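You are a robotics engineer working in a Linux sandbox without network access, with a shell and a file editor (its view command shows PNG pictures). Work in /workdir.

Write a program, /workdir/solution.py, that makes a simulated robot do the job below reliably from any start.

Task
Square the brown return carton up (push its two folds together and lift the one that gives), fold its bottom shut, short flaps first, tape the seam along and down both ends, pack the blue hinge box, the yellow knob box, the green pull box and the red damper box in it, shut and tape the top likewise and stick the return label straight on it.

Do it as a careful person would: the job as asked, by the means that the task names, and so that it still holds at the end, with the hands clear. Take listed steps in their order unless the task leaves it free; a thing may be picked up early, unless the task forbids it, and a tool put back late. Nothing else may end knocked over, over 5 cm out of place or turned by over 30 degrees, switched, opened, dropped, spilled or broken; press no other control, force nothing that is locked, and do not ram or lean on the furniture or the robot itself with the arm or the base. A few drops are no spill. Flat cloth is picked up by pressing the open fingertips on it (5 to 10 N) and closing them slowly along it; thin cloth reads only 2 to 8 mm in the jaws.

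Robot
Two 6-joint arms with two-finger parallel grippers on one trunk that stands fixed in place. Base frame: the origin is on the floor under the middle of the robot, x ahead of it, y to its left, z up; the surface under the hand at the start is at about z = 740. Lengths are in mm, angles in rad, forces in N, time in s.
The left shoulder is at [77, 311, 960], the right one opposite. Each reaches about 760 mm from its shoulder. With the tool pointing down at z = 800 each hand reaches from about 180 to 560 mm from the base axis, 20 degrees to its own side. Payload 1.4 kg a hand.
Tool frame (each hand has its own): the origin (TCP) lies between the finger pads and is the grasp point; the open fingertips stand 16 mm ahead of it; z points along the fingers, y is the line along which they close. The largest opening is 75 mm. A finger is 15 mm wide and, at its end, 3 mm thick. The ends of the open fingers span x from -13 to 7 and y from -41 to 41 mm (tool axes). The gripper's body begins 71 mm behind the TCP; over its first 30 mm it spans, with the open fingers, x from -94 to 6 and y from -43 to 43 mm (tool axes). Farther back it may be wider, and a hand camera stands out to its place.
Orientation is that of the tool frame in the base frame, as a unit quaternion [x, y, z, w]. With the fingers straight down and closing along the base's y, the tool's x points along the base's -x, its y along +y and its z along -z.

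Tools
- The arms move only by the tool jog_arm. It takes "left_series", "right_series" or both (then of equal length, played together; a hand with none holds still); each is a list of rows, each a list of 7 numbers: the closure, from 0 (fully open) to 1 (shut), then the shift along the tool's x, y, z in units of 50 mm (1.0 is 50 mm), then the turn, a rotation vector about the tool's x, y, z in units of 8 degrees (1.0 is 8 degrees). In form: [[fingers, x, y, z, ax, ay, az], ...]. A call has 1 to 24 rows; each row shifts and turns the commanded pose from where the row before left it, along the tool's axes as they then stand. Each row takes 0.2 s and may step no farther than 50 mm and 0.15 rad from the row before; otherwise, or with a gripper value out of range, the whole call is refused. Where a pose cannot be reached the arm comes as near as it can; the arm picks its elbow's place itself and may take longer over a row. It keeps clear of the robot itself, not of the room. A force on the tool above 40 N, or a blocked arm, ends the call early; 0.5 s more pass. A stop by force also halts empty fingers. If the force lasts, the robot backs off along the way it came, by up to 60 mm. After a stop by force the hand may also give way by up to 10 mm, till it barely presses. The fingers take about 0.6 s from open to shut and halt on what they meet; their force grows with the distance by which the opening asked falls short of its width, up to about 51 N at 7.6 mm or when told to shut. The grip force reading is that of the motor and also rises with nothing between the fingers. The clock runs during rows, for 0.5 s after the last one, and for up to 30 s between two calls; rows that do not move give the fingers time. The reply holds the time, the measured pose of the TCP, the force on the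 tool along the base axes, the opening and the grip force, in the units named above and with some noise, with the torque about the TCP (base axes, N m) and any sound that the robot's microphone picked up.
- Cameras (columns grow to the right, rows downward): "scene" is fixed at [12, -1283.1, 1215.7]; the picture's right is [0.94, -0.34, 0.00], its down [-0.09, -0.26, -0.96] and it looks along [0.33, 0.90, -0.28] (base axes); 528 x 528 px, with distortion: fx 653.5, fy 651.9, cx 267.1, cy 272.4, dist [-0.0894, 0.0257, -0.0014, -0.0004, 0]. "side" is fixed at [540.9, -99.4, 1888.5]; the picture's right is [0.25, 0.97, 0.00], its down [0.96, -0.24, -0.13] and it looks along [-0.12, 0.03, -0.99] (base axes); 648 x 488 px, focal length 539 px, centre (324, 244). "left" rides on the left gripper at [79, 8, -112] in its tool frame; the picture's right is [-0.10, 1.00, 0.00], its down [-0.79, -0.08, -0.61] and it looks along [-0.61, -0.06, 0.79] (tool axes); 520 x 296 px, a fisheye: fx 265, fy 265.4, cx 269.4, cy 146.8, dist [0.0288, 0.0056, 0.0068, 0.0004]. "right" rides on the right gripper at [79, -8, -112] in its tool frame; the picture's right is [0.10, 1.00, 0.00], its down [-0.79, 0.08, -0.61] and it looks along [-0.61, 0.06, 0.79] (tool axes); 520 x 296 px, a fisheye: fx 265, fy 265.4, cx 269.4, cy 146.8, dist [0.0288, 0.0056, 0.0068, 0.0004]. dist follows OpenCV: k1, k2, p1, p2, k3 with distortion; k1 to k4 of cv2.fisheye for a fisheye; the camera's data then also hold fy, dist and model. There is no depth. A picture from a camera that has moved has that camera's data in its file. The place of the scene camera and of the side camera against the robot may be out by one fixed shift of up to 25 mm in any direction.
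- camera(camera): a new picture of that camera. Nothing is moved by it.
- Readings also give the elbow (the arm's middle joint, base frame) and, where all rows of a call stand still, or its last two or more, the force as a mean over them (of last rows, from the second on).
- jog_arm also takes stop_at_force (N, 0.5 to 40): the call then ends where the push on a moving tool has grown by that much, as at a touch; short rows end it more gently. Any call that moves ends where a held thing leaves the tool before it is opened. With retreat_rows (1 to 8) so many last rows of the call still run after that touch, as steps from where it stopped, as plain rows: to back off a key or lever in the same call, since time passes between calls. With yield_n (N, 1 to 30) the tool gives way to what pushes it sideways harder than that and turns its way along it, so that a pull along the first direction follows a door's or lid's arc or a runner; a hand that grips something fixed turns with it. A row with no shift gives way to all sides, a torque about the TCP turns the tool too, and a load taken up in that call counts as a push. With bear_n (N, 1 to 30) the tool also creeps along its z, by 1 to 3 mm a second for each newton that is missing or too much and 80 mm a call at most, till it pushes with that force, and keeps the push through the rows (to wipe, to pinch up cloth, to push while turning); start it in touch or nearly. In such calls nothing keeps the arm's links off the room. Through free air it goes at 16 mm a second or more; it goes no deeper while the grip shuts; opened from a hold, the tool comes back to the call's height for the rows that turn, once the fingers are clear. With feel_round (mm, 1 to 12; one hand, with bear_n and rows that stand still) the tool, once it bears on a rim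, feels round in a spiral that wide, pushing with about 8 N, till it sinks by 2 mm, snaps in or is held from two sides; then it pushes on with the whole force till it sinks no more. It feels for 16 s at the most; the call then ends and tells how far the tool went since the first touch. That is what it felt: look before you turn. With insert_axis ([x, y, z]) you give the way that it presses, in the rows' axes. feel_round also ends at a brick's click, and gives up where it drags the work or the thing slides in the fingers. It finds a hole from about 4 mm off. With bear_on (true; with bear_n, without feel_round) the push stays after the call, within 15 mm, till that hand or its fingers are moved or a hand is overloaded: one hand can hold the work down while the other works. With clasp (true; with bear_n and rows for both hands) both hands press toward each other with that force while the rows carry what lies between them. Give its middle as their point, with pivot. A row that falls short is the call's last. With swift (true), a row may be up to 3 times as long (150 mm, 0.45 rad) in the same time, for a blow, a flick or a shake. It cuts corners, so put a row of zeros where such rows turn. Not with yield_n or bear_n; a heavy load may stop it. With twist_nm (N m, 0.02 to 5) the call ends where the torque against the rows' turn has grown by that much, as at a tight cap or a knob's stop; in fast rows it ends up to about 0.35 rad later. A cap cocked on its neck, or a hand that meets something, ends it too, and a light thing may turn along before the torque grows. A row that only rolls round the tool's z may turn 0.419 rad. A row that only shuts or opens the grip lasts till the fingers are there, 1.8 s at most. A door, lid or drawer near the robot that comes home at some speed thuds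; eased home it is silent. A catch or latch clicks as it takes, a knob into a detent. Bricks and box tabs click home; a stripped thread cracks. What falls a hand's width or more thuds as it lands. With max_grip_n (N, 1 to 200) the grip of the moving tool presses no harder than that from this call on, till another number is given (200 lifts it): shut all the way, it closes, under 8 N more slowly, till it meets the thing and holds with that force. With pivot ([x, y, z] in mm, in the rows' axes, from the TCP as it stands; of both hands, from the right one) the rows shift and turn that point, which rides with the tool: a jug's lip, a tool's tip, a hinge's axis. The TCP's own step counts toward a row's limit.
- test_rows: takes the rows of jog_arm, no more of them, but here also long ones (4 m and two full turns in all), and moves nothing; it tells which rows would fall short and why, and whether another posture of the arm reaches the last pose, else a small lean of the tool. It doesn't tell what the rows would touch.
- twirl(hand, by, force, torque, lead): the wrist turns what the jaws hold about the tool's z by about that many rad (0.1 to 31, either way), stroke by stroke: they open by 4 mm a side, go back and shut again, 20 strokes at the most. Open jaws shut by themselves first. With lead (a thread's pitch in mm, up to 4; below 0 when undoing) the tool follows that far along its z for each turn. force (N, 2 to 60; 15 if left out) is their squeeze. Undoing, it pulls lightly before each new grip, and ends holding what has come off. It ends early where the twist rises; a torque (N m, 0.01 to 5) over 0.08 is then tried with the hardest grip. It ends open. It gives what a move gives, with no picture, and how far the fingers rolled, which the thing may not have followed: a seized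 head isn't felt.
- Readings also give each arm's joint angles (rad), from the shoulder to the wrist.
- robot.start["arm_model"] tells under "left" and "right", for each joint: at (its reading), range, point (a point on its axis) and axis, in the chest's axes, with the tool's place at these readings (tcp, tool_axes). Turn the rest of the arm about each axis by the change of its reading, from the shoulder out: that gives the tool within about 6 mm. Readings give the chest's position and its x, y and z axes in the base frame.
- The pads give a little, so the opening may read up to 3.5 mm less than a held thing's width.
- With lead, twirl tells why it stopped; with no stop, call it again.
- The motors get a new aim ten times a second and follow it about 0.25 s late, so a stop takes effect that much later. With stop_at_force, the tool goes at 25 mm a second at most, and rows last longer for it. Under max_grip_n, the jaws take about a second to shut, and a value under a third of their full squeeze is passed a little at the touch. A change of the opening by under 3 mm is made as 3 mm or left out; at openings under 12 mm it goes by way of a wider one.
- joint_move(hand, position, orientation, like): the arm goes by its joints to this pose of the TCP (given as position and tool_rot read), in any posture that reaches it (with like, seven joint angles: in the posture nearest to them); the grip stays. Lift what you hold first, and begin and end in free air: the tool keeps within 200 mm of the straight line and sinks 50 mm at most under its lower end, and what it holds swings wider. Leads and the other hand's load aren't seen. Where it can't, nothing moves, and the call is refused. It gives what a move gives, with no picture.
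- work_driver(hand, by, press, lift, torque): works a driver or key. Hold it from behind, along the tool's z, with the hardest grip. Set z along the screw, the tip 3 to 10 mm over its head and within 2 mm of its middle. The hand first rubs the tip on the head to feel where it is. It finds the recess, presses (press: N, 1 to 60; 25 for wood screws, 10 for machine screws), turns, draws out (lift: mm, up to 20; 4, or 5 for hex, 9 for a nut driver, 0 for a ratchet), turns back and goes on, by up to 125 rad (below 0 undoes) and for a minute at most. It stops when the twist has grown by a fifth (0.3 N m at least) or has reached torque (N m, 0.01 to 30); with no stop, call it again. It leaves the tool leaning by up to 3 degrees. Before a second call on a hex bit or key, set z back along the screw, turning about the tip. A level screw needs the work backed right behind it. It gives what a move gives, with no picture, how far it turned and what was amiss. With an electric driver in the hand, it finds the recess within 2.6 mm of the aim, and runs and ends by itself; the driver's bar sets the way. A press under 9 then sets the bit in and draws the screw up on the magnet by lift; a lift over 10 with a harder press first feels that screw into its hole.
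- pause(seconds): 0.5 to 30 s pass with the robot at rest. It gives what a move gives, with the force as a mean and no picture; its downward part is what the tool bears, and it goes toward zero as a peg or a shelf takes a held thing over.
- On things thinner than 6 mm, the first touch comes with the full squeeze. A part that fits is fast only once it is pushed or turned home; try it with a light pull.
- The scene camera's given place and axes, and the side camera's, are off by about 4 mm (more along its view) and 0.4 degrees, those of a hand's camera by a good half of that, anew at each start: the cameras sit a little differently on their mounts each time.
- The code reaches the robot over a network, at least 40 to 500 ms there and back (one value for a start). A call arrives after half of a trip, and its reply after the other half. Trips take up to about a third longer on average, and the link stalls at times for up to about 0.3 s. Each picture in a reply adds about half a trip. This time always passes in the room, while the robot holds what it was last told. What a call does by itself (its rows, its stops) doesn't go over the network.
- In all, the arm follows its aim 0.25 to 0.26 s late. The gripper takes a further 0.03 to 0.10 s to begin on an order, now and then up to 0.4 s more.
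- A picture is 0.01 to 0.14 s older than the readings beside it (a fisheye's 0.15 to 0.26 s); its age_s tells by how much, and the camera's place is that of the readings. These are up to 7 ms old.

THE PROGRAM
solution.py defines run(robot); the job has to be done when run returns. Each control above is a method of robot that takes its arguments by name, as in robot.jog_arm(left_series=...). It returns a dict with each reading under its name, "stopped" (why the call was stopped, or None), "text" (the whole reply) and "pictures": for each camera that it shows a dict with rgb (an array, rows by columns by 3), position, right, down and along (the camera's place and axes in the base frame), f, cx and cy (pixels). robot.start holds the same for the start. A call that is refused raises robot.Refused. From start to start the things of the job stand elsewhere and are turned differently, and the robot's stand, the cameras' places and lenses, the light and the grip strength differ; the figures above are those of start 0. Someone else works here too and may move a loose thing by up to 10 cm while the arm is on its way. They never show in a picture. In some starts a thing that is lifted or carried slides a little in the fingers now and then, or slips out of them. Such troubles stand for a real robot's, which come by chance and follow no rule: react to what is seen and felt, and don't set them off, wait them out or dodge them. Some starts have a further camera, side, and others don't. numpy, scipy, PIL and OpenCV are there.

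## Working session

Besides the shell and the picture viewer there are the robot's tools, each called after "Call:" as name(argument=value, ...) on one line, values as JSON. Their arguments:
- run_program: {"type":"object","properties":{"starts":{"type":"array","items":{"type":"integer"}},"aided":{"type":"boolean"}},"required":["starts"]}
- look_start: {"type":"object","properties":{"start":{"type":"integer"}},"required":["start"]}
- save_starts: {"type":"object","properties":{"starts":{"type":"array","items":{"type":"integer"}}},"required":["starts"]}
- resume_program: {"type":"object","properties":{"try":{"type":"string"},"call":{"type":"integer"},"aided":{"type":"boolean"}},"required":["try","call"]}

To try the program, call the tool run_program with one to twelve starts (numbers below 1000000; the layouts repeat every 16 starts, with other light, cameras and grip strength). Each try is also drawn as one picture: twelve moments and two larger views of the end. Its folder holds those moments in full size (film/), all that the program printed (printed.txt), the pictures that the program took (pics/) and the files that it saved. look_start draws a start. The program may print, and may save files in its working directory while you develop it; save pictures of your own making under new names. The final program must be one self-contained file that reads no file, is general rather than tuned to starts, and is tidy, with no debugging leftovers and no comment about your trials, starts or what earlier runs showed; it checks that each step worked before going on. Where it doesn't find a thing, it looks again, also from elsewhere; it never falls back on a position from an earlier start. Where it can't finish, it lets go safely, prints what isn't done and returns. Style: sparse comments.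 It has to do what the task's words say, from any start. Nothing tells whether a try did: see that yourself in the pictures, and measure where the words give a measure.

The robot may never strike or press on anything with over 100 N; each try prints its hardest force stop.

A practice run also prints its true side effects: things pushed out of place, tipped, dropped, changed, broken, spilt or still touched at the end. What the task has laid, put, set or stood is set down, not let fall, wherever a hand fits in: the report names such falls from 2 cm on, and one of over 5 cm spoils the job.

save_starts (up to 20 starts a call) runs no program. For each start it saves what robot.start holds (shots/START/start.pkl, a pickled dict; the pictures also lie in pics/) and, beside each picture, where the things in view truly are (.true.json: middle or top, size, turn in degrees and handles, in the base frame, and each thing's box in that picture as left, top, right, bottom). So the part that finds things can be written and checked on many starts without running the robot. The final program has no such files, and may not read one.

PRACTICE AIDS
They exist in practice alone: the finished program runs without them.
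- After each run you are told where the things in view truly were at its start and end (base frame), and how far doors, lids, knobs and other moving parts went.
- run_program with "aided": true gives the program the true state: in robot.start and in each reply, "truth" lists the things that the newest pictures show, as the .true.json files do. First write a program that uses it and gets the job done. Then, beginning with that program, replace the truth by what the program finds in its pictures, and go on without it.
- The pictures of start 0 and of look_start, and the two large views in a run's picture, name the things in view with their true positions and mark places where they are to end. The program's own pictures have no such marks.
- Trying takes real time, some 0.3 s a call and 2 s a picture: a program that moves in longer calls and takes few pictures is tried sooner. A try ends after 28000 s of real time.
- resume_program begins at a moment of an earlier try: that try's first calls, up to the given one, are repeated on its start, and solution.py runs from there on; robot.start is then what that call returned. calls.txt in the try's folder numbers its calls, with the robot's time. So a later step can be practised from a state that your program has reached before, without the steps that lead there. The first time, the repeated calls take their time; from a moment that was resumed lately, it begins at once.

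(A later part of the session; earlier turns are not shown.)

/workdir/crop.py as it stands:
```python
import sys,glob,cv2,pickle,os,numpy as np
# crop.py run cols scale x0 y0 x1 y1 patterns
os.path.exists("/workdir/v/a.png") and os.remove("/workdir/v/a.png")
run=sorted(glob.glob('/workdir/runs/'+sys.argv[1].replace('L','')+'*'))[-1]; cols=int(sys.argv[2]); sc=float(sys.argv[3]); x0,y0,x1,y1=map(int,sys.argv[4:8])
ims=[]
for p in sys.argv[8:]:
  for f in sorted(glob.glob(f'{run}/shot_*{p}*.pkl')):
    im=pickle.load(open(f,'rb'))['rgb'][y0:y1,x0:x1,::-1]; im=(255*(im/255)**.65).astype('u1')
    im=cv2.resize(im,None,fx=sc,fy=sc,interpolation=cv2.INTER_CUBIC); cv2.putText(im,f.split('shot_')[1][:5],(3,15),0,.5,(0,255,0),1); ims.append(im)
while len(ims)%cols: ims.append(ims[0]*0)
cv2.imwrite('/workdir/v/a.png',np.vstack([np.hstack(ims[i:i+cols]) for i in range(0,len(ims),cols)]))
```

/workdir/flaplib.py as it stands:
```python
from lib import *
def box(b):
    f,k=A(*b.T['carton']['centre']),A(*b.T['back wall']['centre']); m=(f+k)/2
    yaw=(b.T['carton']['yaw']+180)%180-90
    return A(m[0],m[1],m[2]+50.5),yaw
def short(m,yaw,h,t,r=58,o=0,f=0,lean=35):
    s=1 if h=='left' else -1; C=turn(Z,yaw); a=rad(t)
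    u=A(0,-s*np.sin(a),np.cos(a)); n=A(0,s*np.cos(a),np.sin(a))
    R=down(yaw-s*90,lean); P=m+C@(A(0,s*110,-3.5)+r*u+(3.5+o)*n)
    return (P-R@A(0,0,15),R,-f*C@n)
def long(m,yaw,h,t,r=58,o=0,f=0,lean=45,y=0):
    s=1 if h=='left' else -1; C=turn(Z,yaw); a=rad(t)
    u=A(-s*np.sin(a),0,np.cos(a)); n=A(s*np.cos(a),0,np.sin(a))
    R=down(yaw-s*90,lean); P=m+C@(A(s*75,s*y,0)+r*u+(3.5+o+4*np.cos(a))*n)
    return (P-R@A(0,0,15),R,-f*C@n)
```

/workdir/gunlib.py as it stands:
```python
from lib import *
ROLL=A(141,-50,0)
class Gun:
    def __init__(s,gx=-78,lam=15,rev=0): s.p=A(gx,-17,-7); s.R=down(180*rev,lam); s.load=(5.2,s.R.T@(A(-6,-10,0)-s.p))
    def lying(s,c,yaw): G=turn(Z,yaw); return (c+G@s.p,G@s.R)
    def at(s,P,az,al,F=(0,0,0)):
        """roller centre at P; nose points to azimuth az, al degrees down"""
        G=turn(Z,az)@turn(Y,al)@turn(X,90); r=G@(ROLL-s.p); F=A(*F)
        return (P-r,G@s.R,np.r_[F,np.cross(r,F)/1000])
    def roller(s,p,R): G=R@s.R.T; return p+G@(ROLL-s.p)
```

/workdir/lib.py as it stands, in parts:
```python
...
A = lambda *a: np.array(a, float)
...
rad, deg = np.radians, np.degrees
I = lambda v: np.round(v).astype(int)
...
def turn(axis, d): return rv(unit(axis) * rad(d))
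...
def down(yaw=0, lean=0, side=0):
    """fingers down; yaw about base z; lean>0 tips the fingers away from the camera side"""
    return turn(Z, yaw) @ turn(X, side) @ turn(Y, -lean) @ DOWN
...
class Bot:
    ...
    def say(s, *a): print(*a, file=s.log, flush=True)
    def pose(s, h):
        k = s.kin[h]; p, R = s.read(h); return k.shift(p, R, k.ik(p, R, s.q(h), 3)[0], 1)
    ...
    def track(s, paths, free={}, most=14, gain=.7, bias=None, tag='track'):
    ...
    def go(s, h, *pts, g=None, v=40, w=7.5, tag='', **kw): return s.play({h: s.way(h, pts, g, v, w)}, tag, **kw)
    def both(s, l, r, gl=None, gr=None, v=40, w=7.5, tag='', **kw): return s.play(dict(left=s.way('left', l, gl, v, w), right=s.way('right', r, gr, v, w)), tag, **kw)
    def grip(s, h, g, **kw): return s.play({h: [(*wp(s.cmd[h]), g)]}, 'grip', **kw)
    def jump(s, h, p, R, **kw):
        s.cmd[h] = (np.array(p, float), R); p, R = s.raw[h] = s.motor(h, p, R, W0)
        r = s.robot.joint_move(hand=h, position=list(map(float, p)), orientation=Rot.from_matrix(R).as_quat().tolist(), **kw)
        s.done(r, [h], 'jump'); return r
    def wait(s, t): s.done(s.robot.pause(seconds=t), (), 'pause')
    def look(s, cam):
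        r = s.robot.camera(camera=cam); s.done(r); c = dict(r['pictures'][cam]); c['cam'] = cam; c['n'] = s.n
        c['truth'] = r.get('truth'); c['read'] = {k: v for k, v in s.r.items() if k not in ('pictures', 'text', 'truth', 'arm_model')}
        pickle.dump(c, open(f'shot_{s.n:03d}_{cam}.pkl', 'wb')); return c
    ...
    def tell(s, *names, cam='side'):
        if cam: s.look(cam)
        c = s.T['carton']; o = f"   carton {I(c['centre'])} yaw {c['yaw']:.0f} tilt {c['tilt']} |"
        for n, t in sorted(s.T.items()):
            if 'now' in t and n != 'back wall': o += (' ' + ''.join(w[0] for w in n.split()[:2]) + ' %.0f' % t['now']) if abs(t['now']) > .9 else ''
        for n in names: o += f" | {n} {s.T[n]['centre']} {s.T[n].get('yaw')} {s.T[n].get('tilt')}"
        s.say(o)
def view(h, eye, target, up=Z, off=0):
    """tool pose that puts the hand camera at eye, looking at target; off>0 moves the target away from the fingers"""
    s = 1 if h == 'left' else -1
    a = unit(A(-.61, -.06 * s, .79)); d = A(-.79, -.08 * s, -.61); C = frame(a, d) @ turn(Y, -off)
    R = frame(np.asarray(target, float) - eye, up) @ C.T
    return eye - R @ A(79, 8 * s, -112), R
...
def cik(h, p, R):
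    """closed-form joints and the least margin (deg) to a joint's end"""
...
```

```bash
cd /workdir && ./ll; python3 crop.py L 3 1.3 200 60 528 400 '*scene*'
```

```text
 carton [318 -14 866] yaw -89 tilt 90 | lb 88 lw 89 rb 89 rw 89
[395. -13.5 916.5] 1.0
120 l [470 63 1024] lag [-1 0 0] [0 0 0] F [-2 1 -1] o 38 
120 r [299 -22 987] lag [2 -1 2] [0 0 0] F [-1 0 0] o 0 
121 l [471 3 950] lag [-1 1 2] [0 -1 0] F [-1 1 1] o 38 
122 grip l [471 3 949] lag [-1 0 0] [0 0 0] F [-2 1 2] o 3 
 carton [320 -14 866] yaw -89 tilt 90 | bb 1 bt 1 lb 88 lw 89 rb 89 rw 89
124 r [311 -18 983] lag [0 -2 -2] [0 0 0] F [-2 -1 -1] o 0 
128 track l [467 3 948] lag [-5 0 0] [0 1 0] F [3 2 1] o 3 
128 track r [331 -16 985] lag [3 0 0] [0 -1 0] F [-5 0 0] o 0 
132 track l [473 2 948] lag [1 -1 0] [0 -1 0] F [2 1 0] o 3 
132 track r [341 -15 981] lag [-6 0 2] [1 2 1] F [-6 -2 5] o 0 
136 track l [480 2 949] lag [9 0 0] [0 -3 0] F [5 1 1] o 3 
136 track r [355 -13 966] lag [-9 2 1] [1 2 1] F [-8 -1 5] o 0 
140 track l [477 3 948] lag [5 0 0] [0 -2 0] F [3 0 4] o 3 
140 track r [386 -13 948] lag [11 2 2] [1 -2 0] F [-3 0 5] o 0 
143 track l [468 3 949] lag [-3 1 0] [0 1 0] F [1 -1 2] o 3 
143 track r [387 -16 931] lag [9 -1 0] [0 -2 0] F [1 0 3] o 0 
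 carton [318 -12 866] yaw -88 tilt 90 | bt -2 fb 87 ft 8 lb 90 lw 88 rb 89 rw 88
145 l [471 4 949] lag [-1 1 1] [0 0 0] F [0 1 2] o 3 
145 r [373 -61 926] lag [2 -7 -5] [-1 0 0] F [0 -2 16] o 0 
146 grip l [472 3 949] lag [0 0 0] [0 0 0] F [0 0 1] o 38 
 carton [320 -12 866] yaw -88 tilt 90 | bb 1 fb 90 lb 90 lw 87 rb 90 rw 87
148 l [472 73 1014] lag [1 0 -4] [0 1 0] F [-2 -1 -1] o 38 
149 l [483 -9 976] lag [2 -1 -9] [1 1 0] F [4 -2 2] o 0 
153 track r [386 -73 900] lag [14 -11 -25] [-4 -2 -1] F [1 2 3] o 0 
153 track l [439 -13 980] lag [-25 -3 -5] [1 5 -1] F [3 -1 1] o 0 
157 track r [368 -64 897] lag [-5 -2 -28] [-2 2 1] F [2 -2 3] o 0 
157 track l [446 -7 976] lag [3 3 -3] [0 -1 1] F [2 0 2] o 0 
161 track r [366 -63 897] lag [-7 -1 -29] [-2 2 1] F [0 -1 3] o 0 
161 track l [435 -10 968] lag [8 0 3] [0 -2 0] F [1 0 1] o 0 
165 track r [364 -60 896] lag [-8 1 -30] [-1 2 2] F [-3 -2 3] o 0 
165 track l [421 -10 949] lag [4 1 3] [0 -1 1] F [3 1 3] o 0 
168 track r [365 -61 896] lag [-8 1 -30] [-2 2 2] F [-2 -1 3] o 0 
168 track l [421 -11 947] lag [8 1 16] [-1 -2 1] F [2 4 15] o 0 
 carton [259 -36 862] yaw -81 tilt 88 | bb 6 bt -2 fb 68 lb 89 lw 87 rb 102 rt 3 rw 87
172 l [454 -9 989] lag [-1 1 1] [0 0 0] F [-2 1 -2] o 0 
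172 r [335 -58 980] lag [1 -2 -2] [0 0 0] F [1 0 0] o 0 
 carton [258 -44 861] yaw -78 tilt 88 | bb 3 bt -1 fb 53 lb 89 lw 87 rb 94 rt 2 rw 87
174 l [330 330 978] lag [0 0 -2] [0 0 0] F [0 -1 0] o 0 
174 r [481 -249 923] lag [0 -2 1] [0 0 0] F [-3 -1 -1] o 60 
175 r [482 -249 764] lag [1 -1 2] [0 0 0] F [0 0 2] o 60 
176 grip r [482 -249 763] lag [1 -2 1] [0 0 0] F [1 -1 3] o 22 
177 r [495 -248 874] lag [0 0 0] [0 0 0] F [-1 0 -2] o 0 stopped in row 8 (right hand): the held thing left the tool; the commanded pose is now the measured one 
 carton [258 -44 861] yaw -78 tilt 88 | bb 3 bt -1 fb 53 lb 89 lw 87 rb 94 rt 2 rw 87 | red tape gun [535.0, -227.0, 769.0] 25.0 0
179 r [381 -305 786] lag [11 -5 9] [-2 -3 -1] F [0 0 1] o 0 
180 r [381 -305 769] lag [11 -5 9] [-2 -3 -1] F [0 0 1] o 0 
181 r [372 -303 766] lag [2 -3 4] [-1 -1 -1] F [0 0 1] o 0 
182 grip r [365 -303 765] lag [-5 -3 3] [-1 1 0] F [-1 0 2] o 60 
 carton [258 -44 861] yaw -78 tilt 88 | bb 3 bt -1 fb 53 ft 1 lb 89 lw 87 rb 94 rt 2 rw 87 | red tape gun [543.0, -223.0, 769.0] 26.0 0
184 r [369 -303 870] lag [-1 -3 -2] [-1 0 -1] F [1 0 -2] o 60 
 UNREACHABLE right [500.1 -262.8 872. ] 8.0 [5. 75. 120. 132. 172. 206.]
186 r [465 -249 873] lag [-35 14 1] [9 5 44] F [-1 1 -1] o 60 
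 UNREACHABLE right [500.1 -262.8 858.2] 142.2 [6. 72. 130. 131. 165. 206.]
187 r [472 -249 797] lag [-28 14 35] [8 3 44] F [-2 0 15] o 60 
 carton [258 -44 861] yaw -78 tilt 88 | bb 3 bt -1 fb 53 ft 1 lb 89 lw 87 rb 94 rt 2 rw 87 | red tape gun [543.0, -223.0, 769.0] 26.0 0
189 grip r [490 -249 793] lag [-10 14 31] [7 -1 44] F [1 -1 10] o 0 
 UNREACHABLE right [500.1 -262.8 777. ] 142.2 [6. 84. 144. 106. 165. 206.]
190 r [472 -243 897] lag [-29 20 15] [10 2 43] F [0 0 -1] o 0 
 carton [258 -44 861] yaw -78 tilt 88 | bb 3 bt -1 fb 53 ft 1 lb 89 lw 87 rb 94 rt 2 rw 87 | red tape gun [539.0, -217.0, 769.0] 21.0 0
```

```bash
cd /workdir && cat >> flaplib.py <<'E'
def roll(m,yaw,h,t,r=52,y=82,lean=60,back=0,tq=0):
    s=1 if h=='left' else -1; C=turn(Z,yaw); Q=C@turn(Y,-s*t); R=Q@down(-s*90,lean)
    return (m+C@A(s*75,s*y,0)+Q@A(s*1.75,0,r)-back*R@Z,R,np.r_[0,0,0,-s*tq*C@Y])
E
python3 - <<'E'
import sys; sys.path.insert(0,'/workdir')
from flaplib import *
for m in (A(400,-14,917),A(420,-70,845)):
 for lean in (50,60,70):
  for h in ('left','right'):
    print(lean,h,[(t,I(deg(cik(h,*roll(m,0,h,t,lean=lean)[:2])[0])).tolist(),round(cik(h,*roll(m,0,h,t,lean=lean)[:2])[1])) for t in (0,40,75)])
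E
```

```text
50 left [(0, [-18, 32, 73, 55, 137, 64], 33), (40, [-24, 4, 127, -5, 122, 68], 48), (75, [-30, 16, 155, -70, 111, 82], 18)]
50 right [(0, [22, -3, 117, 42, 45, -58], 43), (40, [15, 37, 75, 90, 32, -68], -2), (75, [13, 80, 27, 143, 28, -83], -55)]
60 left [(0, [-15, 30, 81, 45, 147, 62], 31), (40, [-20, 6, 129, -13, 135, 68], 43), (75, [-24, 19, 153, -73, 127, 82], 15)]
60 right [(0, [17, -5, 124, 34, 34, -58], 32), (40, [12, 33, 85, 81, 24, -66], 7), (75, [11, 68, 51, 128, 20, -82], -40)]
70 left [(0, [-12, 28, 90, 32, 157, 58], 21), (40, [-16, 10, 131, -21, 148, 67], 30), (75, [-19, 23, 150, -75, 142, 82], 13)]
70 right [(0, [13, -5, 131, 22, 24, -55], 22), (40, [10, 28, 96, 68, 16, -61], 14), (75, [9, 61, 67, 117, 12, -79], -29)]
50 left [(0, [-23, 42, 73, 39, 135, 56], 34), (40, [-31, 22, 125, -23, 116, 64], 50), (75, [-37, 42, 142, -84, 104, 81], 4)]
50 right [(0, [10, 6, 124, 38, 41, -75], 39), (40, [7, 47, 76, 90, 36, -81], -2), (75, [6, 95, 14, 145, 34, -87], -57)]
60 left [(0, [-21, 40, 83, 26, 144, 53], 34), (40, [-27, 24, 127, -32, 129, 63], 48), (75, [-32, 44, 141, -86, 119, 81], 2)]
60 right [(0, [5, 8, 127, 36, 30, -80], 28), (40, [4, 46, 83, 86, 28, -84], 2), (75, [3, 84, 37, 132, 27, -88], -44)]
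70 left [(0, [-19, 39, 91, 8, 153, 46], 25), (40, [-23, 29, 127, -41, 141, 61], 37), (75, [-27, 46, 138, -87, 134, 81], 1)]
70 right [(0, [1, 12, 128, 36, 20, -86], 18), (40, [1, 45, 89, 84, 19, -88], 4), (75, [1, 77, 54, 123, 19, -89], -35)]
```

```bash
cd /workdir && cat >> gunlib.py <<'E'
def sync(b,h):
    p,R=b.pose(h); b.jump(h,p+5*Z,R)
def take(b,g,lift=110):
    for i in range(4):
        b.tell('red tape gun'); t=b.T['red tape gun']; p,R=g.lying(A(*t['centre']),t['yaw'])
        b.go('right',(p+100*Z,R),g=.2); b.go('right',(p,R),v=15); b.grip('right',1); b.kin['right'].load=g.load
        r=b.go('right',(p+lift*Z,R),v=15)
        if not r['stopped']: return p,R
        b.kin['right'].load=None; sync(b,'right')
E
cat > solution.py <<'E'
import sys; sys.path.insert(0,'/workdir')
from flaplib import *
from gunlib import *
def run(robot):
    b=Bot(robot,('043_start12',118),cal=12); b.tell()
    m,yaw=box(b); b.say(m,yaw); C=turn(Z,yaw)
    up=lambda w,d:(w[0]+A(*d),w[1])
    RO=lambda t,**k:roll(m,yaw,'left',t,y=78,r=48,lean=55,**k); pin=RO(0)[:2]
    r=long(m,yaw,'right',0,o=15,y=-25)
    b.both([b.cmd['left'][0]+A(0,100,45),RO(0,back=70)],[b.cmd['right'][0]+A(0,-40,55),up(r,(0,-40,45)),r],gl=.5)
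    b.go('left',pin,v=15); b.grip('left',1); b.tell()
    T=list(range(0,91,5)); f=lambda t:np.interp(t,[0,10,30,60],[0,7,7,5]); y=lambda t:np.interp(t,[50,90],[-25,-10])
    b.go('right',long(m,yaw,'right',0,y=-25,o=2))
    b.track(dict(left=[(*pin,-f(t)*np.cos(rad(t))*C@X) for t in T],right=[long(m,yaw,'right',t,f=f(t),y=y(t)) for t in T]),gain=.5); b.tell()
    b.both([pin],[long(m,yaw,'right',90,f=14,y=-10)]); b.tell()
    for T in ([0,10,20],[30,40,50],[60,70]):
        b.go('left',*[RO(t,tq=min(.45,t*.04)) for t in T],v=8,w=4); b.tell()
    b.grip('left',.8); b.go('left',RO(70,back=50),v=15); b.tell()
    m,yaw=box(b); l=long(m,yaw,'left',40,o=20,y=45)
    b.go('left',up(b.cmd['left'],(0,0,70)),up(l,(0,20,20)),l,g=1)
    b.go('left',*[long(m,yaw,'left',t,f=min(9,(t-40)*.25),y=45) for t in range(40,91,10)],v=8); b.tell()
    b.look('scene'); b.wait(15)
    b.both(*[[long(m,yaw,h,t,o=o,y=y) for t,o in((90,0),(75,0),(60,3),(40,20))] for h,y in (('left',45),('right',-10))],v=12); b.tell()
    b.both([b.cmd['left'][0]+A(0,120,20),(A(330,330,980),down(-20,20))],[b.cmd['right'][0]+A(0,-170,20),(A(420,-270,940),down(10,10))],gr=.2)
    p,R=take(b,Gun(-66,10))
    p1=A(370,-300,p[2]); R1=down(-80,10)
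    b.go('right',(p1+100*Z,R1),(p1+15*Z,R1),v=25); b.go('right',(p1-2*Z,R1),v=4); b.kin['right'].load=None; b.go('right',(p1,R1)); b.grip('right',.2); b.tell('red tape gun')
    b.go('right',(p1+110*Z,R1),(p1+110*Z,down(10,5)))
    take(b,Gun(-56,12,1)); b.tell('red tape gun'); b.look('scene')
E
```

```text
(no output)
```

Call:
resume_program(try="043_start12", call=118, aided=true)

```text
start 12: the program ran to its end; ended at 413 s after 63 calls; force stops 0; side effects: rc gun is still touched; picture: runs/047_start12/film.png
truly, at the start (base frame, mm): brown return carton middle [430.0, 133.0, 742.0], turned -94.0 degrees; blue hinge box middle [457.0, 318.0, 759.0], turned 5.0 degrees; brown return carton inside top [386.0, 137.0, 818.0], turned -94.0 degrees; yellow knob box middle [555.0, 435.0, 759.0], turned 135.0 degrees; green pull box middle [685.0, 58.0, 755.0], turned -119.0 degrees; red damper box middle [673.0, 280.0, 754.0], turned -76.0 degrees; return label middle [547.0, -405.0, 815.0], turned -90.0 degrees; brown return carton back bottom flap middle [330.0, -9.0, 751.0], turned to 0.0 degrees (shut 90.0, open 0.0); brown return carton back wall middle [418.0, -16.0, 751.0], turned to 178.0 degrees (shut 90.0, open 0.0); brown return carton left bottom flap middle [348.0, 175.0, 748.0], turned to 0.0 degrees (shut 90.0, open 0.0); brown return carton left wall middle [433.0, 168.0, 748.0], turned to 2.0 degrees (shut 90.0, open 0.0); brown return carton front bottom flap middle [341.0, 140.0, 742.0], turned to 0.0 degrees (shut 90.0, open 0.0); brown return carton back top flap middle [507.0, -23.0, 751.0], turned to 0.0 degrees (shut 90.0, open 0.0); brown return carton left top flap middle [517.0, 162.0, 748.0], turned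 to 0.0 degrees (shut 90.0, open 0.0); brown return carton front top flap middle [519.0, 126.0, 742.0], turned to 0.0 degrees (shut 90.0, open 0.0); red tape gun middle [545.0, -205.0, 769.0], turned 24.0 degrees
truly, at the end (base frame, mm): brown return carton middle [339.0, -19.0, 866.0], turned -88.0 degrees; blue hinge box middle [458.0, 318.0, 759.0], turned 4.0 degrees; brown return carton inside top [416.0, -16.0, 911.0], turned -88.0 degrees; yellow knob box middle [555.0, 435.0, 759.0], turned 135.0 degrees; green pull box middle [685.0, 58.0, 755.0], turned -119.0 degrees; red damper box middle [673.0, 280.0, 754.0], turned -76.0 degrees; return label middle [547.0, -405.0, 815.0], turned -90.0 degrees; red tape gun middle [418.0, -354.0, 878.0], turned -80.0 degrees; brown return carton right wall middle [421.0, -127.0, 866.0], turned to 90.3 degrees (shut 90.0, open 0.0); brown return carton right top flap middle [420.0, -127.0, 782.0], turned to -0.0 degrees (shut 90.0, open 0.0); brown return carton right bottom flap middle [419.0, -89.0, 914.0], turned to 89.1 degrees (shut 90.0, open 0.0); label feeder middle [573.0, -404.0, 777.0], turned -90.0 degrees; brown return carton left wall middle [411.0, 96.0, 866.0], turned to 90.3 degrees (shut 90.0, open 0.0); brown return carton front bottom flap middle [370.0, -18.0, 940.0], turned to 53.3 degrees (shut 90.0, open 0.0); brown return carton left bottom flap middle [413.0, 58.0, 914.0], turned to 88.4 degrees (shut 90.0, open 0.0); brown return carton front top flap middle [340.0, -19.0, 778.0], turned to 1.7 degrees (shut 90.0, open 0.0)
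truly, parts that move: brown return carton back bottom flap turns from 90 (shut) to 0 (open) degrees: 0 at the start, 0 to 83.3 on the way, 48.7 at the end; brown return carton back wall turns from 90 (shut) to 0 (open) degrees: 178 at the start, 89.6 to 178 on the way, 89.7 at the end; brown return carton left bottom flap turns from 90 (shut) to 0 (open) degrees: 0 at the start, 0 to 90.2 on the way, 88.4 at the end; brown return carton left wall turns from 90 (shut) to 0 (open) degrees: 2 at the start, 2 to 90.4 on the way, 90.3 at the end; brown return carton front bottom flap turns from 90 (shut) to 0 (open) degrees: 0 at the start, 0 to 90.3 on the way, 53.3 at the end; brown return carton back top flap turns from 90 (shut) to 0 (open) degrees: 0 at the start, -2.9 to 2.1 on the way, 0.2 at the end; brown return carton left top flap turns from 90 (shut) to 0 (open) degrees: 0 at the start, 0 to 0 on the way, 0 at the end; brown return carton front top flap turns from 90 (shut) to 0 (open) degrees: 0 at the start, -2.4 to 6 on the way, 1.7 at the end
```

```bash
cd /workdir && ./ll | cut -c1-150; python3 crop.py L 3 1.3 200 60 528 400 '*scene*'
```

```text
 carton [318 -14 866] yaw -89 tilt 90 | lb 88 lw 89 rb 89 rw 89
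[395. -13.5 916.5] 1.0
120 l [470 123 1006] lag [0 0 1] [0 0 0] F [-2 0 0] o 38 
120 r [299 -3 987] lag [2 -2 2] [0 0 0] F [0 0 1] o 0 
121 l [470 66 966] lag [0 0 1] [0 0 0] F [-2 1 0] o 38 
122 grip l [470 66 965] lag [-1 0 0] [0 0 0] F [-2 0 2] o 3 
 carton [319 -14 866] yaw -89 tilt 90 | bt 1 lb 88 lw 89 rb 89 rw 89
124 r [310 -3 984] lag [0 -2 -1] [0 0 0] F [-3 -1 -2] o 0 
128 track l [467 65 964] lag [-3 -1 0] [0 1 0] F [6 1 2] o 3 
128 track r [332 -3 985] lag [5 -2 0] [0 -1 0] F [-7 -2 1] o 0 
132 track l [471 65 964] lag [1 -1 0] [0 -1 0] F [4 1 0] o 3 
132 track r [341 0 979] lag [-6 -1 1] [0 2 0] F [-6 -1 4] o 0 
136 track l [477 66 964] lag [7 0 0] [0 -2 0] F [5 1 0] o 3 
136 track r [352 3 967] lag [-12 5 2] [1 2 2] F [-7 -1 6] o 0 
140 track l [478 67 964] lag [7 1 0] [0 -2 0] F [2 0 3] o 3 
140 track r [382 -9 947] lag [8 0 1] [1 -1 0] F [-2 1 6] o 0 
143 track l [473 67 965] lag [3 1 0] [0 -1 0] F [2 0 3] o 3 
143 track r [389 -15 929] lag [11 0 -1] [0 -2 0] F [-2 1 5] o 0 
 carton [326 -19 866] yaw -88 tilt 90 | bb 2 bt -3 fb 89 ft 4 lb 90 lw 90 rb 90 rw 90
145 l [473 67 964] lag [2 1 0] [0 0 0] F [0 0 0] o 3 
145 r [386 -16 925] lag [8 -2 -6] [0 -2 0] F [2 1 13] o 0 
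 carton [324 -20 866] yaw -88 tilt 90 | bb 2 bt -2 fb 90 ft 5 lb 90 lw 90 rb 90 rw 90
147 l [456 67 963] lag [2 1 0] [0 0 0] F [3 1 0] o 3 
 carton [325 -20 866] yaw -88 tilt 90 | bb 20 bt -2 fb 90 ft 5 lb 90 lw 90 rb 90 rw 90
149 l [433 67 947] lag [0 1 -2] [0 0 0] F [2 0 -1] o 3 
 carton [325 -20 866] yaw -88 tilt 90 | bb 50 bt -1 fb 90 ft 4 lb 90 lw 90 rb 90 rw 90
151 l [424 66 931] lag [0 1 -3] [0 1 0] F [0 1 1] o 3 
 carton [325 -20 866] yaw -88 tilt 90 | bb 70 fb 90 ft 4 lb 90 lw 90 rb 90 rw 90
153 grip l [428 66 945] lag [4 1 11] [0 -4 1] F [2 0 0] o 15 
154 l [395 106 944] lag [-2 0 0] [0 -1 0] F [1 0 0] o 15 
 carton [324 -20 866] yaw -88 tilt 90 | bb 34 bt -1 fb 90 ft 5 lb 90 lw 90 rb 90 rw 90
156 l [458 43 990] lag [1 1 1] [0 -1 0] F [-1 1 1] o 0 
157 l [417 43 934] lag [1 3 3] [0 0 1] F [1 4 12] o 0 
 carton [323 -20 866] yaw -88 tilt 90 | bb 82 bt -3 fb 90 ft 6 lb 90 lw 90 rb 90 rw 90
161 l [457 42 989] lag [0 0 1] [0 0 0] F [-3 0 -1] o 0 
161 r [344 -21 985] lag [1 -2 -3] [0 0 0] F [2 0 1] o 0 
 carton [328 -19 866] yaw -88 tilt 90 | bb 49 fb 53 ft 2 lb 88 lw 90 rb 89 rw 90
163 l [328 330 978] lag [-2 0 -2] [0 0 0] F [1 0 0] o 0 
163 r [421 -272 939] lag [1 -2 -1] [0 0 0] F [-2 -1 0] o 60 
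 carton [328 -19 866] yaw -88 tilt 90 | bb 49 fb 53 ft 2 lb 88 lw 90 rb 89 rw 90 | red tape gun [535.0, -206.0, 769.0] 23.0 0
165 r [483 -249 862] lag [2 -1 0] [0 0 0] F [-3 0 0] o 60 
166 r [483 -248 764] lag [2 0 2] [0 0 0] F [0 0 0] o 60 
167 grip r [483 -248 763] lag [2 -1 1] [0 0 0] F [-1 0 2] o 22 
168 r [481 -248 869] lag [1 -1 -3] [0 1 0] F [0 -1 -5] o 22 
169 r [371 -301 778] lag [1 -1 1] [0 0 0] F [2 0 -3] o 22 
170 r [374 -306 764] lag [4 -6 4] [-1 -1 0] F [0 0 1] o 22 
171 r [374 -305 765] lag [4 -5 3] [-1 -1 0] F [1 1 1] o 22 
172 grip r [372 -304 764] lag [2 -4 2] [-1 0 0] F [-1 0 1] o 60 
 carton [328 -19 866] yaw -88 tilt 90 | bb 49 fb 53 ft 2 lb 88 lw 90 rb 89 rw 90 | red tape gun [405.0, -355.0, 769.0] -80.0 0
174 r [370 -301 872] lag [0 -1 0] [0 0 0] F [-2 0 -1] o 60 
 carton [328 -19 866] yaw -88 tilt 90 | bb 49 fb 53 ft 2 lb 88 lw 90 rb 89 rw 90 | red tape gun [405.0, -355.0, 769.0] -80.0 0
176 r [378 -303 860] lag [-1 -1 -2] [0 0 0] F [2 2 0] o 60 
177 r [380 -304 762] lag [1 -1 0] [0 0 0] F [0 0 0] o 60 
178 grip r [377 -304 761] lag [-1 -1 -1] [0 1 0] F [0 1 4] o 22 
179 r [378 -303 870] lag [-1 -1 -2] [0 0 0] F [0 0 -5] o 22 
 carton [328 -19 866] yaw -88 tilt 90 | bb 49 fb 53 ft 2 lb 88 lw 90 rb 89 rw 90 | red tape gun [407.0, -354.0, 878.0] -80.0 0
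```

```bash
cd /workdir && cp solution.py exp_long.py && cat >> flaplib.py <<'E'
def hold(m,yaw,z,f=0,y=10,lean=45):
    C=turn(Z,yaw); R=down(yaw-90,lean); return (m+C@A(0,y,z)-R@A(4,0,16),R,-f*Z)
E
cat > solution.py <<'E'
import sys; sys.path.insert(0,'/workdir')
from flaplib import *
from gunlib import *
def run(robot):
    b=Bot(robot,('047_start12',179),cal=12); b.tell('red tape gun')
    m,yaw=box(b); C=turn(Z,yaw); g=Gun(-56,12,1)
    b.go('left',hold(m,yaw,75,y=120),hold(m,yaw,65),g=.25)
    b.go('left',hold(m,yaw,40),hold(m,yaw,25,8),v=8); b.tell()
    b.go('left',hold(m,yaw,3.5,14),v=6,g=.5); b.go('left',hold(m,yaw,3.5,18)); b.tell()
    m,yaw=box(b); C=turn(Z,yaw)
    G=lambda y,z,al,fy=0,fz=0:g.at(m+C@A(0,y,z+3.5),yaw-90,al,C@A(0,fy,fz))
    def st(*c):
        b.tell('red tape gun'); b.say('   roller',I(C.T@(g.roller(*b.pose('right'))-m)),[k for k in b.T if 'tape' in k])
        for k in c: b.look(k)
    b.go('right',g.at(m+A(0,-400,-10),-90,20),G(-250,-55,70),G(-150,-55,85),v=30); st('scene')
    b.go('right',G(-125.5,-55,85),G(-125.5,-55,85,6),v=5); st()
    b.go('right',G(-125.5,0,85,6),v=6); st()
    b.go('right',*[G(-113.5-12*np.cos(a),12*np.sin(a),80,6*np.cos(a),-10*np.sin(a)) for a in rad(A(30,60,90))],G(-80,12,70,0,-12),v=6); st('scene')
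    b.go('left',hold(m,yaw,3.5),hold(m,yaw,40,y=60),hold(m,yaw,0,y=260)); 
    b.go('left',view('left',m+A(120,230,60),m+A(0,-60,0),off=14),g=0); st('left','scene')
    b.go('right',G(0,12,65,0,-12),v=6); st('left','scene')
E
```

```text
(no output)
```

Call:
resume_program(try="047_start12", call=179, aided=true)

```text
start 12: the program ran to its end; ended at 456 s after 26 calls; force stops 0; side effects: rc gun is still touched; picture: runs/048_start12/film.png
truly, at the start (base frame, mm): brown return carton middle [430.0, 133.0, 742.0], turned -94.0 degrees; blue hinge box middle [457.0, 318.0, 759.0], turned 5.0 degrees; brown return carton inside top [386.0, 137.0, 818.0], turned -94.0 degrees; yellow knob box middle [555.0, 435.0, 759.0], turned 135.0 degrees; green pull box middle [685.0, 58.0, 755.0], turned -119.0 degrees; red damper box middle [673.0, 280.0, 754.0], turned -76.0 degrees; return label middle [547.0, -405.0, 815.0], turned -90.0 degrees; brown return carton back bottom flap middle [330.0, -9.0, 751.0], turned to 0.0 degrees (shut 90.0, open 0.0); brown return carton back wall middle [418.0, -16.0, 751.0], turned to 178.0 degrees (shut 90.0, open 0.0); brown return carton left bottom flap middle [348.0, 175.0, 748.0], turned to 0.0 degrees (shut 90.0, open 0.0); brown return carton left wall middle [433.0, 168.0, 748.0], turned to 2.0 degrees (shut 90.0, open 0.0); brown return carton front bottom flap middle [341.0, 140.0, 742.0], turned to 0.0 degrees (shut 90.0, open 0.0); brown return carton back top flap middle [507.0, -23.0, 751.0], turned to 0.0 degrees (shut 90.0, open 0.0); brown return carton left top flap middle [517.0, 162.0, 748.0], turned to 0.0 degrees (shut 90.0, open 0.0); brown return carton front top flap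 middle [519.0, 126.0, 742.0], turned to 0.0 degrees (shut 90.0, open 0.0); red tape gun middle [545.0, -205.0, 769.0], turned 24.0 degrees
truly, at the end (base frame, mm): brown return carton middle [340.0, -19.0, 866.0], turned -88.0 degrees; blue hinge box middle [458.0, 318.0, 759.0], turned 4.0 degrees; brown return carton inside top [416.0, -16.0, 911.0], turned -88.0 degrees; yellow knob box middle [555.0, 435.0, 759.0], turned 135.0 degrees; green pull box middle [685.0, 58.0, 755.0], turned -119.0 degrees; red damper box middle [673.0, 280.0, 754.0], turned -76.0 degrees; return label middle [547.0, -405.0, 815.0], turned -90.0 degrees; red tape gun middle [419.0, -6.0, 1080.0], turned -87.0 degrees; brown return carton back bottom flap middle [455.0, -13.0, 917.0], turned to 90.3 degrees (shut 90.0, open 0.0); brown return carton left bottom flap middle [414.0, 58.0, 913.0], turned to 90.4 degrees (shut 90.0, open 0.0); brown return carton back wall middle [493.0, -12.0, 866.0], turned to 89.7 degrees (shut 90.0, open 0.0); brown return carton left wall middle [412.0, 96.0, 866.0], turned to 90.3 degrees (shut 90.0, open 0.0); brown return carton front bottom flap middle [378.0, -18.0, 917.0], turned to 90.4 degrees (shut 90.0, open 0.0); brown return carton right bottom flap middle [419.0, -89.0, 913.0], turned to 90.4 degrees (shut 90.0, open 0.0); brown return carton back top flap middle [492.0, -12.0, 778.0], turned to 2.0 degrees (shut 90.0, open 0.0); brown return carton left top flap middle [412.0, 96.0, 782.0], turned to 0.0 degrees (shut 90.0, open 0.0)
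truly, parts that move: brown return carton back bottom flap turns from 90 (shut) to 0 (open) degrees: 0 at the start, 0 to 90.3 on the way, 90.3 at the end; brown return carton back wall turns from 90 (shut) to 0 (open) degrees: 178 at the start, 89.6 to 178 on the way, 89.7 at the end; brown return carton left bottom flap turns from 90 (shut) to 0 (open) degrees: 0 at the start, 0 to 90.4 on the way, 90.4 at the end; brown return carton left wall turns from 90 (shut) to 0 (open) degrees: 2 at the start, 2 to 90.4 on the way, 90.3 at the end; brown return carton front bottom flap turns from 90 (shut) to 0 (open) degrees: 0 at the start, 0 to 90.4 on the way, 90.4 at the end; brown return carton back top flap turns from 90 (shut) to 0 (open) degrees: 0 at the start, -2.9 to 2.1 on the way, 2 at the end; brown return carton left top flap turns from 90 (shut) to 0 (open) degrees: 0 at the start, 0 to 0 on the way, 0 at the end; brown return carton front top flap turns from 90 (shut) to 0 (open) degrees: 0 at the start, -2.4 to 6 on the way, 0.9 at the end
```

```bash
cd /workdir && ./ll | cut -c1-170; python3 crop.py L 4 1.3 200 0 528 400 '*scene*'
```

```text
 carton [328 -19 866] yaw -88 tilt 90 | bb 49 fb 53 ft 2 lb 88 lw 90 rb 89 rw 90 | red tape gun [407.0, -358.0, 877.0] -80.0 0
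181 l [402 2 996] lag [-1 -1 0] [0 0 0] F [-3 2 -1] o 56 
182 l [397 8 942] lag [-6 5 -13] [2 2 0] F [-1 0 6] o 56 
 carton [328 -19 866] yaw -88 tilt 90 | bb 75 fb 71 ft 1 lb 89 lw 90 rb 89 rw 90
184 l [399 9 925] lag [-5 6 -9] [2 2 1] F [0 1 15] o 37 
185 l [398 10 924] lag [-5 7 -10] [3 2 1] F [0 1 18] o 37 
 carton [328 -19 866] yaw -88 tilt 90 | bb 90 fb 90 ft 1 lb 90 lw 90 rb 90 rw 90
187 r [419 -183 1071] lag [1 -2 7] [2 -1 0] F [-2 -2 -4] o 22 
 carton [329 -19 866] yaw -88 tilt 90 | bb 90 fb 90 ft 1 lb 90 lw 90 rb 90 rw 90 | red tape gun [417.0, -197.0, 1015.0] -49.0 93
 roller [5 -147 -44] ['red tape gun']
190 r [419 -160 1068] lag [2 -4 4] [1 -1 0] F [0 -7 -5] o 22 
 carton [329 -19 866] yaw -88 tilt 90 | bb 90 fb 90 ft 1 lb 90 lw 90 rb 90 rw 90 | red tape gun [417.0, -179.0, 1011.0] -67.0 92
 roller [6 -126 -47] ['red tape gun']
192 r [413 -141 1141] lag [-4 16 22] [8 -4 4] F [-1 2 -4] o 22 
 ['heard: rip, rip']
 carton [329 -19 866] yaw -88 tilt 90 | bb 90 fb 90 ft 1 lb 90 lw 90 rb 90 rw 90 | red tape gun [413.0, -142.0, 1084.0] 40.0 96
 roller [8 -84 29] ['red tape gun']
194 r [416 -66 1124] lag [3 -7 -4] [-2 1 -1] F [0 -2 6] o 22 
 ['heard: rip, rip, rip']
 carton [329 -19 866] yaw -88 tilt 90 | bb 90 fb 90 lb 90 lw 90 rb 90 rw 90 | red tape gun [411.0, -100.0, 1081.0] -87.0 91
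 roller [-1 -93 13] ['red tape gun']
197 l [393 253 929] lag [-3 1 -2] [0 1 0] F [-2 -2 -2] o 37 
 UNREACHABLE left [457. 120.8 968.7] 22.8 [18. 77. 94. 154. 66. -170.]
198 l [552 67 1005] lag [79 -21 26] [-6 -26 1] F [-3 1 -1] o 75 
 carton [329 -19 866] yaw -88 tilt 90 | bb 90 bt 2 fb 90 lb 90 lw 90 rb 90 rw 90 | red tape gun [411.0, -99.0, 1081.0] -87.0 91
 roller [-1 -92 13] ['red tape gun']
202 r [414 31 1122] lag [4 -7 -3] [-1 0 -1] F [-1 -3 6] o 22 
 ['heard: rip, rip']
 carton [329 -19 866] yaw -88 tilt 90 | bb 90 bt 2 fb 90 lb 90 lw 90 rb 90 rw 90 | red tape gun [408.0, -6.0, 1080.0] -87.0 91
 roller [1 -10 13] ['red tape gun']
```

View /workdir/v/a.png

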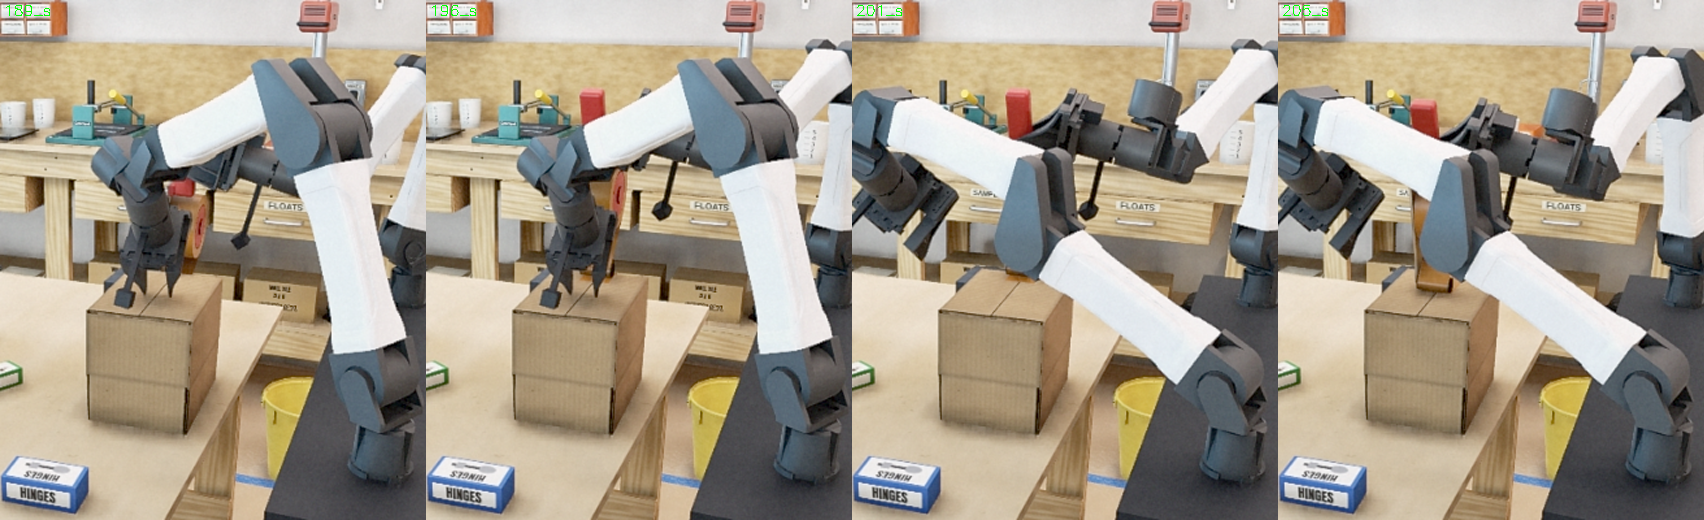

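```bash
cd /workdir && cp solution.py exp_tape1.py && cat > solution.py <<'E'
import sys; sys.path.insert(0,'/workdir')
from flaplib import *
from gunlib import *
def run(robot):
    b=Bot(robot,('048_start12',202),cal=12); b.tell('red tape gun')
    m,yaw=box(b); C=turn(Z,yaw); g=Gun(-56,12,1)
    b.jump('left',A(450,330,1000),down(-30,20)); b.go('left',(A(300,480,900),down(0,20)))
    G=lambda y,z,al,fy=0,fz=0:g.at(m+C@A(0,y,z+3.5),yaw-90,al,C@A(0,fy,fz))
    def st(*c):
        b.tell('red tape gun'); b.say('   roller',I(C.T@(g.roller(*b.pose('right'))-m)),[k for k in b.T if 'tape' in k])
        for k in c: b.look(k)
    b.go('right',G(60,12,60,3,-10),v=6); st('scene')
    b.go('right',G(105,12,58,3,-8),v=6); st('scene')
    b.go('right',*[G(113.5+12*np.sin(a),12*np.cos(a),58,3*np.cos(a)-2*np.sin(a),-3) for a in rad(A(0,30,60,90))],v=4); st('scene')
    b.go('right',G(125.5,-30,58,-2,-3),v=5); st('scene')
    b.go('right',G(125.5,-70,55,-2,-3),v=5); st('scene')
    b.go('right',G(125.5,-75,45,-2,-3),v=5,w=3); st('scene')
    b.go('right',G(133,-80,30,-2,-3),v=5,w=3); st('scene')
    b.go('right',G(140,-90,20,-2,-3),v=5,w=3); st('scene')
E
```

```text
(no output)
```

Call:
resume_program(try="048_start12", call=202, aided=true)

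```text
start 12: the program ran to its end; ended at 490 s after 27 calls; force stops 0; side effects: rc gun is still touched; picture: runs/049_start12/film.png
truly, at the start (base frame, mm): brown return carton middle [430.0, 133.0, 742.0], turned -94.0 degrees; blue hinge box middle [457.0, 318.0, 759.0], turned 5.0 degrees; brown return carton inside top [386.0, 137.0, 818.0], turned -94.0 degrees; yellow knob box middle [555.0, 435.0, 759.0], turned 135.0 degrees; green pull box middle [685.0, 58.0, 755.0], turned -119.0 degrees; red damper box middle [673.0, 280.0, 754.0], turned -76.0 degrees; return label middle [547.0, -405.0, 815.0], turned -90.0 degrees; brown return carton back bottom flap middle [330.0, -9.0, 751.0], turned to 0.0 degrees (shut 90.0, open 0.0); brown return carton back wall middle [418.0, -16.0, 751.0], turned to 178.0 degrees (shut 90.0, open 0.0); brown return carton left bottom flap middle [348.0, 175.0, 748.0], turned to 0.0 degrees (shut 90.0, open 0.0); brown return carton left wall middle [433.0, 168.0, 748.0], turned to 2.0 degrees (shut 90.0, open 0.0); brown return carton front bottom flap middle [341.0, 140.0, 742.0], turned to 0.0 degrees (shut 90.0, open 0.0); brown return carton back top flap middle [507.0, -23.0, 751.0], turned to 0.0 degrees (shut 90.0, open 0.0); brown return carton left top flap middle [517.0, 162.0, 748.0], turned to 0.0 degrees (shut 90.0, open 0.0); brown return carton front top flap middle [519.0, 126.0, 742.0], turned to 0.0 degrees (shut 90.0, open 0.0); red tape gun middle [545.0, -205.0, 769.0], turned 24.0 degrees
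truly, at the end (base frame, mm): brown return carton middle [341.0, -47.0, 866.0], turned -89.0 degrees; blue hinge box middle [458.0, 318.0, 759.0], turned 4.0 degrees; brown return carton inside top [417.0, -45.0, 911.0], turned -89.0 degrees; yellow knob box middle [555.0, 435.0, 759.0], turned 135.0 degrees; green pull box middle [685.0, 58.0, 755.0], turned -119.0 degrees; red damper box middle [673.0, 280.0, 754.0], turned -76.0 degrees; return label middle [547.0, -405.0, 815.0], turned -90.0 degrees; red tape gun middle [408.0, 200.0, 906.0], turned -91.0 degrees; brown return carton left wall middle [415.0, 67.0, 866.0], turned to 90.3 degrees (shut 90.0, open 0.0); brown return carton left bottom flap middle [416.0, 29.0, 913.0], turned to 90.3 degrees (shut 90.0, open 0.0); brown return carton left top flap middle [415.0, 67.0, 782.0], turned to -0.0 degrees (shut 90.0, open 0.0); brown return carton back bottom flap middle [456.0, -44.0, 917.0], turned to 90.3 degrees (shut 90.0, open 0.0); brown return carton front bottom flap middle [379.0, -46.0, 917.0], turned to 90.3 degrees (shut 90.0, open 0.0); brown return carton back wall middle [494.0, -43.0, 866.0], turned to 89.7 degrees (shut 90.0, open 0.0); brown return carton front top flap middle [341.0, -47.0, 778.0], turned to 1.0 degrees (shut 90.0, open 0.0); brown return carton right bottom flap middle [419.0, -119.0, 913.0], turned to 90.4 degrees (shut 90.0, open 0.0)
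truly, parts that move: brown return carton back bottom flap turns from 90 (shut) to 0 (open) degrees: 0 at the start, 0 to 90.3 on the way, 90.3 at the end; brown return carton back wall turns from 90 (shut) to 0 (open) degrees: 178 at the start, 89.7 to 178 on the way, 89.7 at the end; brown return carton left bottom flap turns from 90 (shut) to 0 (open) degrees: 0 at the start, 0 to 90.6 on the way, 90.3 at the end; brown return carton left wall turns from 90 (shut) to 0 (open) degrees: 2 at the start, 2 to 90.3 on the way, 90.3 at the end; brown return carton front bottom flap turns from 90 (shut) to 0 (open) degrees: 0 at the start, 0 to 90.4 on the way, 90.3 at the end; brown return carton back top flap turns from 90 (shut) to 0 (open) degrees: 0 at the start, 0 to 2.1 on the way, 1.4 at the end; brown return carton left top flap turns from 90 (shut) to 0 (open) degrees: 0 at the start, 0 to 0 on the way, -0 at the end; brown return carton front top flap turns from 90 (shut) to 0 (open) degrees: 0 at the start, 0 to 1.7 on the way, 1 at the end
```

```bash
cd /workdir && ./ll | cut -c1-170; python3 crop.py L 4 1.6 220 90 460 370 '*scene*'
```

```text
 carton [328 -19 866] yaw -88 tilt 90 | bb 90 bt 2 fb 90 lb 90 lw 90 rb 90 rw 90 | red tape gun [407.0, -9.0, 1080.0] -87.0 91
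204 jump l [451 331 1000] lag [1 1 0] [0 0 0] F [3 1 1] o 75 
205 l [300 480 900] lag [0 0 0] [0 0 0] F [1 1 0] o 75 
206 r [405 121 1129] lag [-3 6 10] [7 -1 2] F [0 -3 3] o 22 
 ['heard: rip, rip']
 carton [328 -19 866] yaw -88 tilt 90 | bb 90 bt 2 fb 90 lb 90 lw 90 rb 90 rw 90 | red tape gun [402.0, 84.0, 1081.0] -80.0 92
 roller [4 89 18] ['red tape gun']
209 r [403 175 1092] lag [-3 9 -25] [5 2 2] F [0 -3 -4] o 22 
 ['heard: rip, snap, rip, snap']
 carton [329 -18 866] yaw -87 tilt 90 | bb 90 bt 2 fb 90 lb 91 lw 90 rb 91 rw 90 | red tape gun [396.0, 136.0, 1043.0] -88.0 89
 roller [-7 132 -15] ['red tape gun']
212 r [408 177 1100] lag [3 -10 -5] [0 1 -2] F [1 2 -3] o 22 
 carton [329 -28 866] yaw -88 tilt 90 | bb 90 bt 1 fb 90 lb 91 lw 90 rb 91 rw 90 | red tape gun [396.0, 135.0, 1055.0] -90.0 90
 roller [-3 115 -1] ['red tape gun']
215 r [407 175 1082] lag [2 -11 7] [0 0 -2] F [0 1 0] o 22 
 ['heard: rip, snap']
 carton [329 -30 866] yaw -88 tilt 90 | bb 90 bt 2 fb 90 lb 90 lw 90 rb 91 rw 90 | red tape gun [396.0, 133.0, 1038.0] -89.0 91
 roller [-3 114 -19] ['red tape gun']
218 r [408 185 1022] lag [3 -11 -9] [-1 1 -2] F [-2 -4 -3] o 22 
 carton [330 -46 866] yaw -89 tilt 90 | bb 90 bt 1 fb 90 lb 90 lw 90 rb 90 rw 90 | red tape gun [397.0, 139.0, 981.0] -91.0 89
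 roller [-5 111 -73] ['red tape gun']
221 r [410 213 1000] lag [6 -14 -8] [0 1 -3] F [-2 -5 -3] o 22 
 carton [330 -47 866] yaw -89 tilt 90 | bb 90 bt 1 fb 90 lb 90 lw 90 rb 90 rw 90 | red tape gun [402.0, 158.0, 967.0] -91.0 90
 roller [-3 113 -80] ['red tape gun']
224 r [409 256 962] lag [7 -15 -5] [3 1 -3] F [-3 -8 -4] o 22 
 carton [330 -47 866] yaw -89 tilt 90 | bb 90 bt 1 fb 90 ft 1 lb 90 lw 90 rb 90 rw 90 | red tape gun [401.0, 194.0, 943.0] -92.0 90
 roller [-5 124 -88] ['red tape gun']
 UNREACHABLE right [401.5 285. 947.7] 1.8 [129. 161. 24. -46. 262. -130.]
227 r [404 268 911] lag [3 -31 -17] [1 2 -2] F [0 -3 -3] o 22 
 carton [330 -47 866] yaw -89 tilt 90 | bb 90 bt 1 fb 90 ft 1 lb 90 lw 90 rb 90 rw 90 | red tape gun [397.0, 200.0, 906.0] -91.0 89
 roller [-8 112 -107] ['red tape gun']
```

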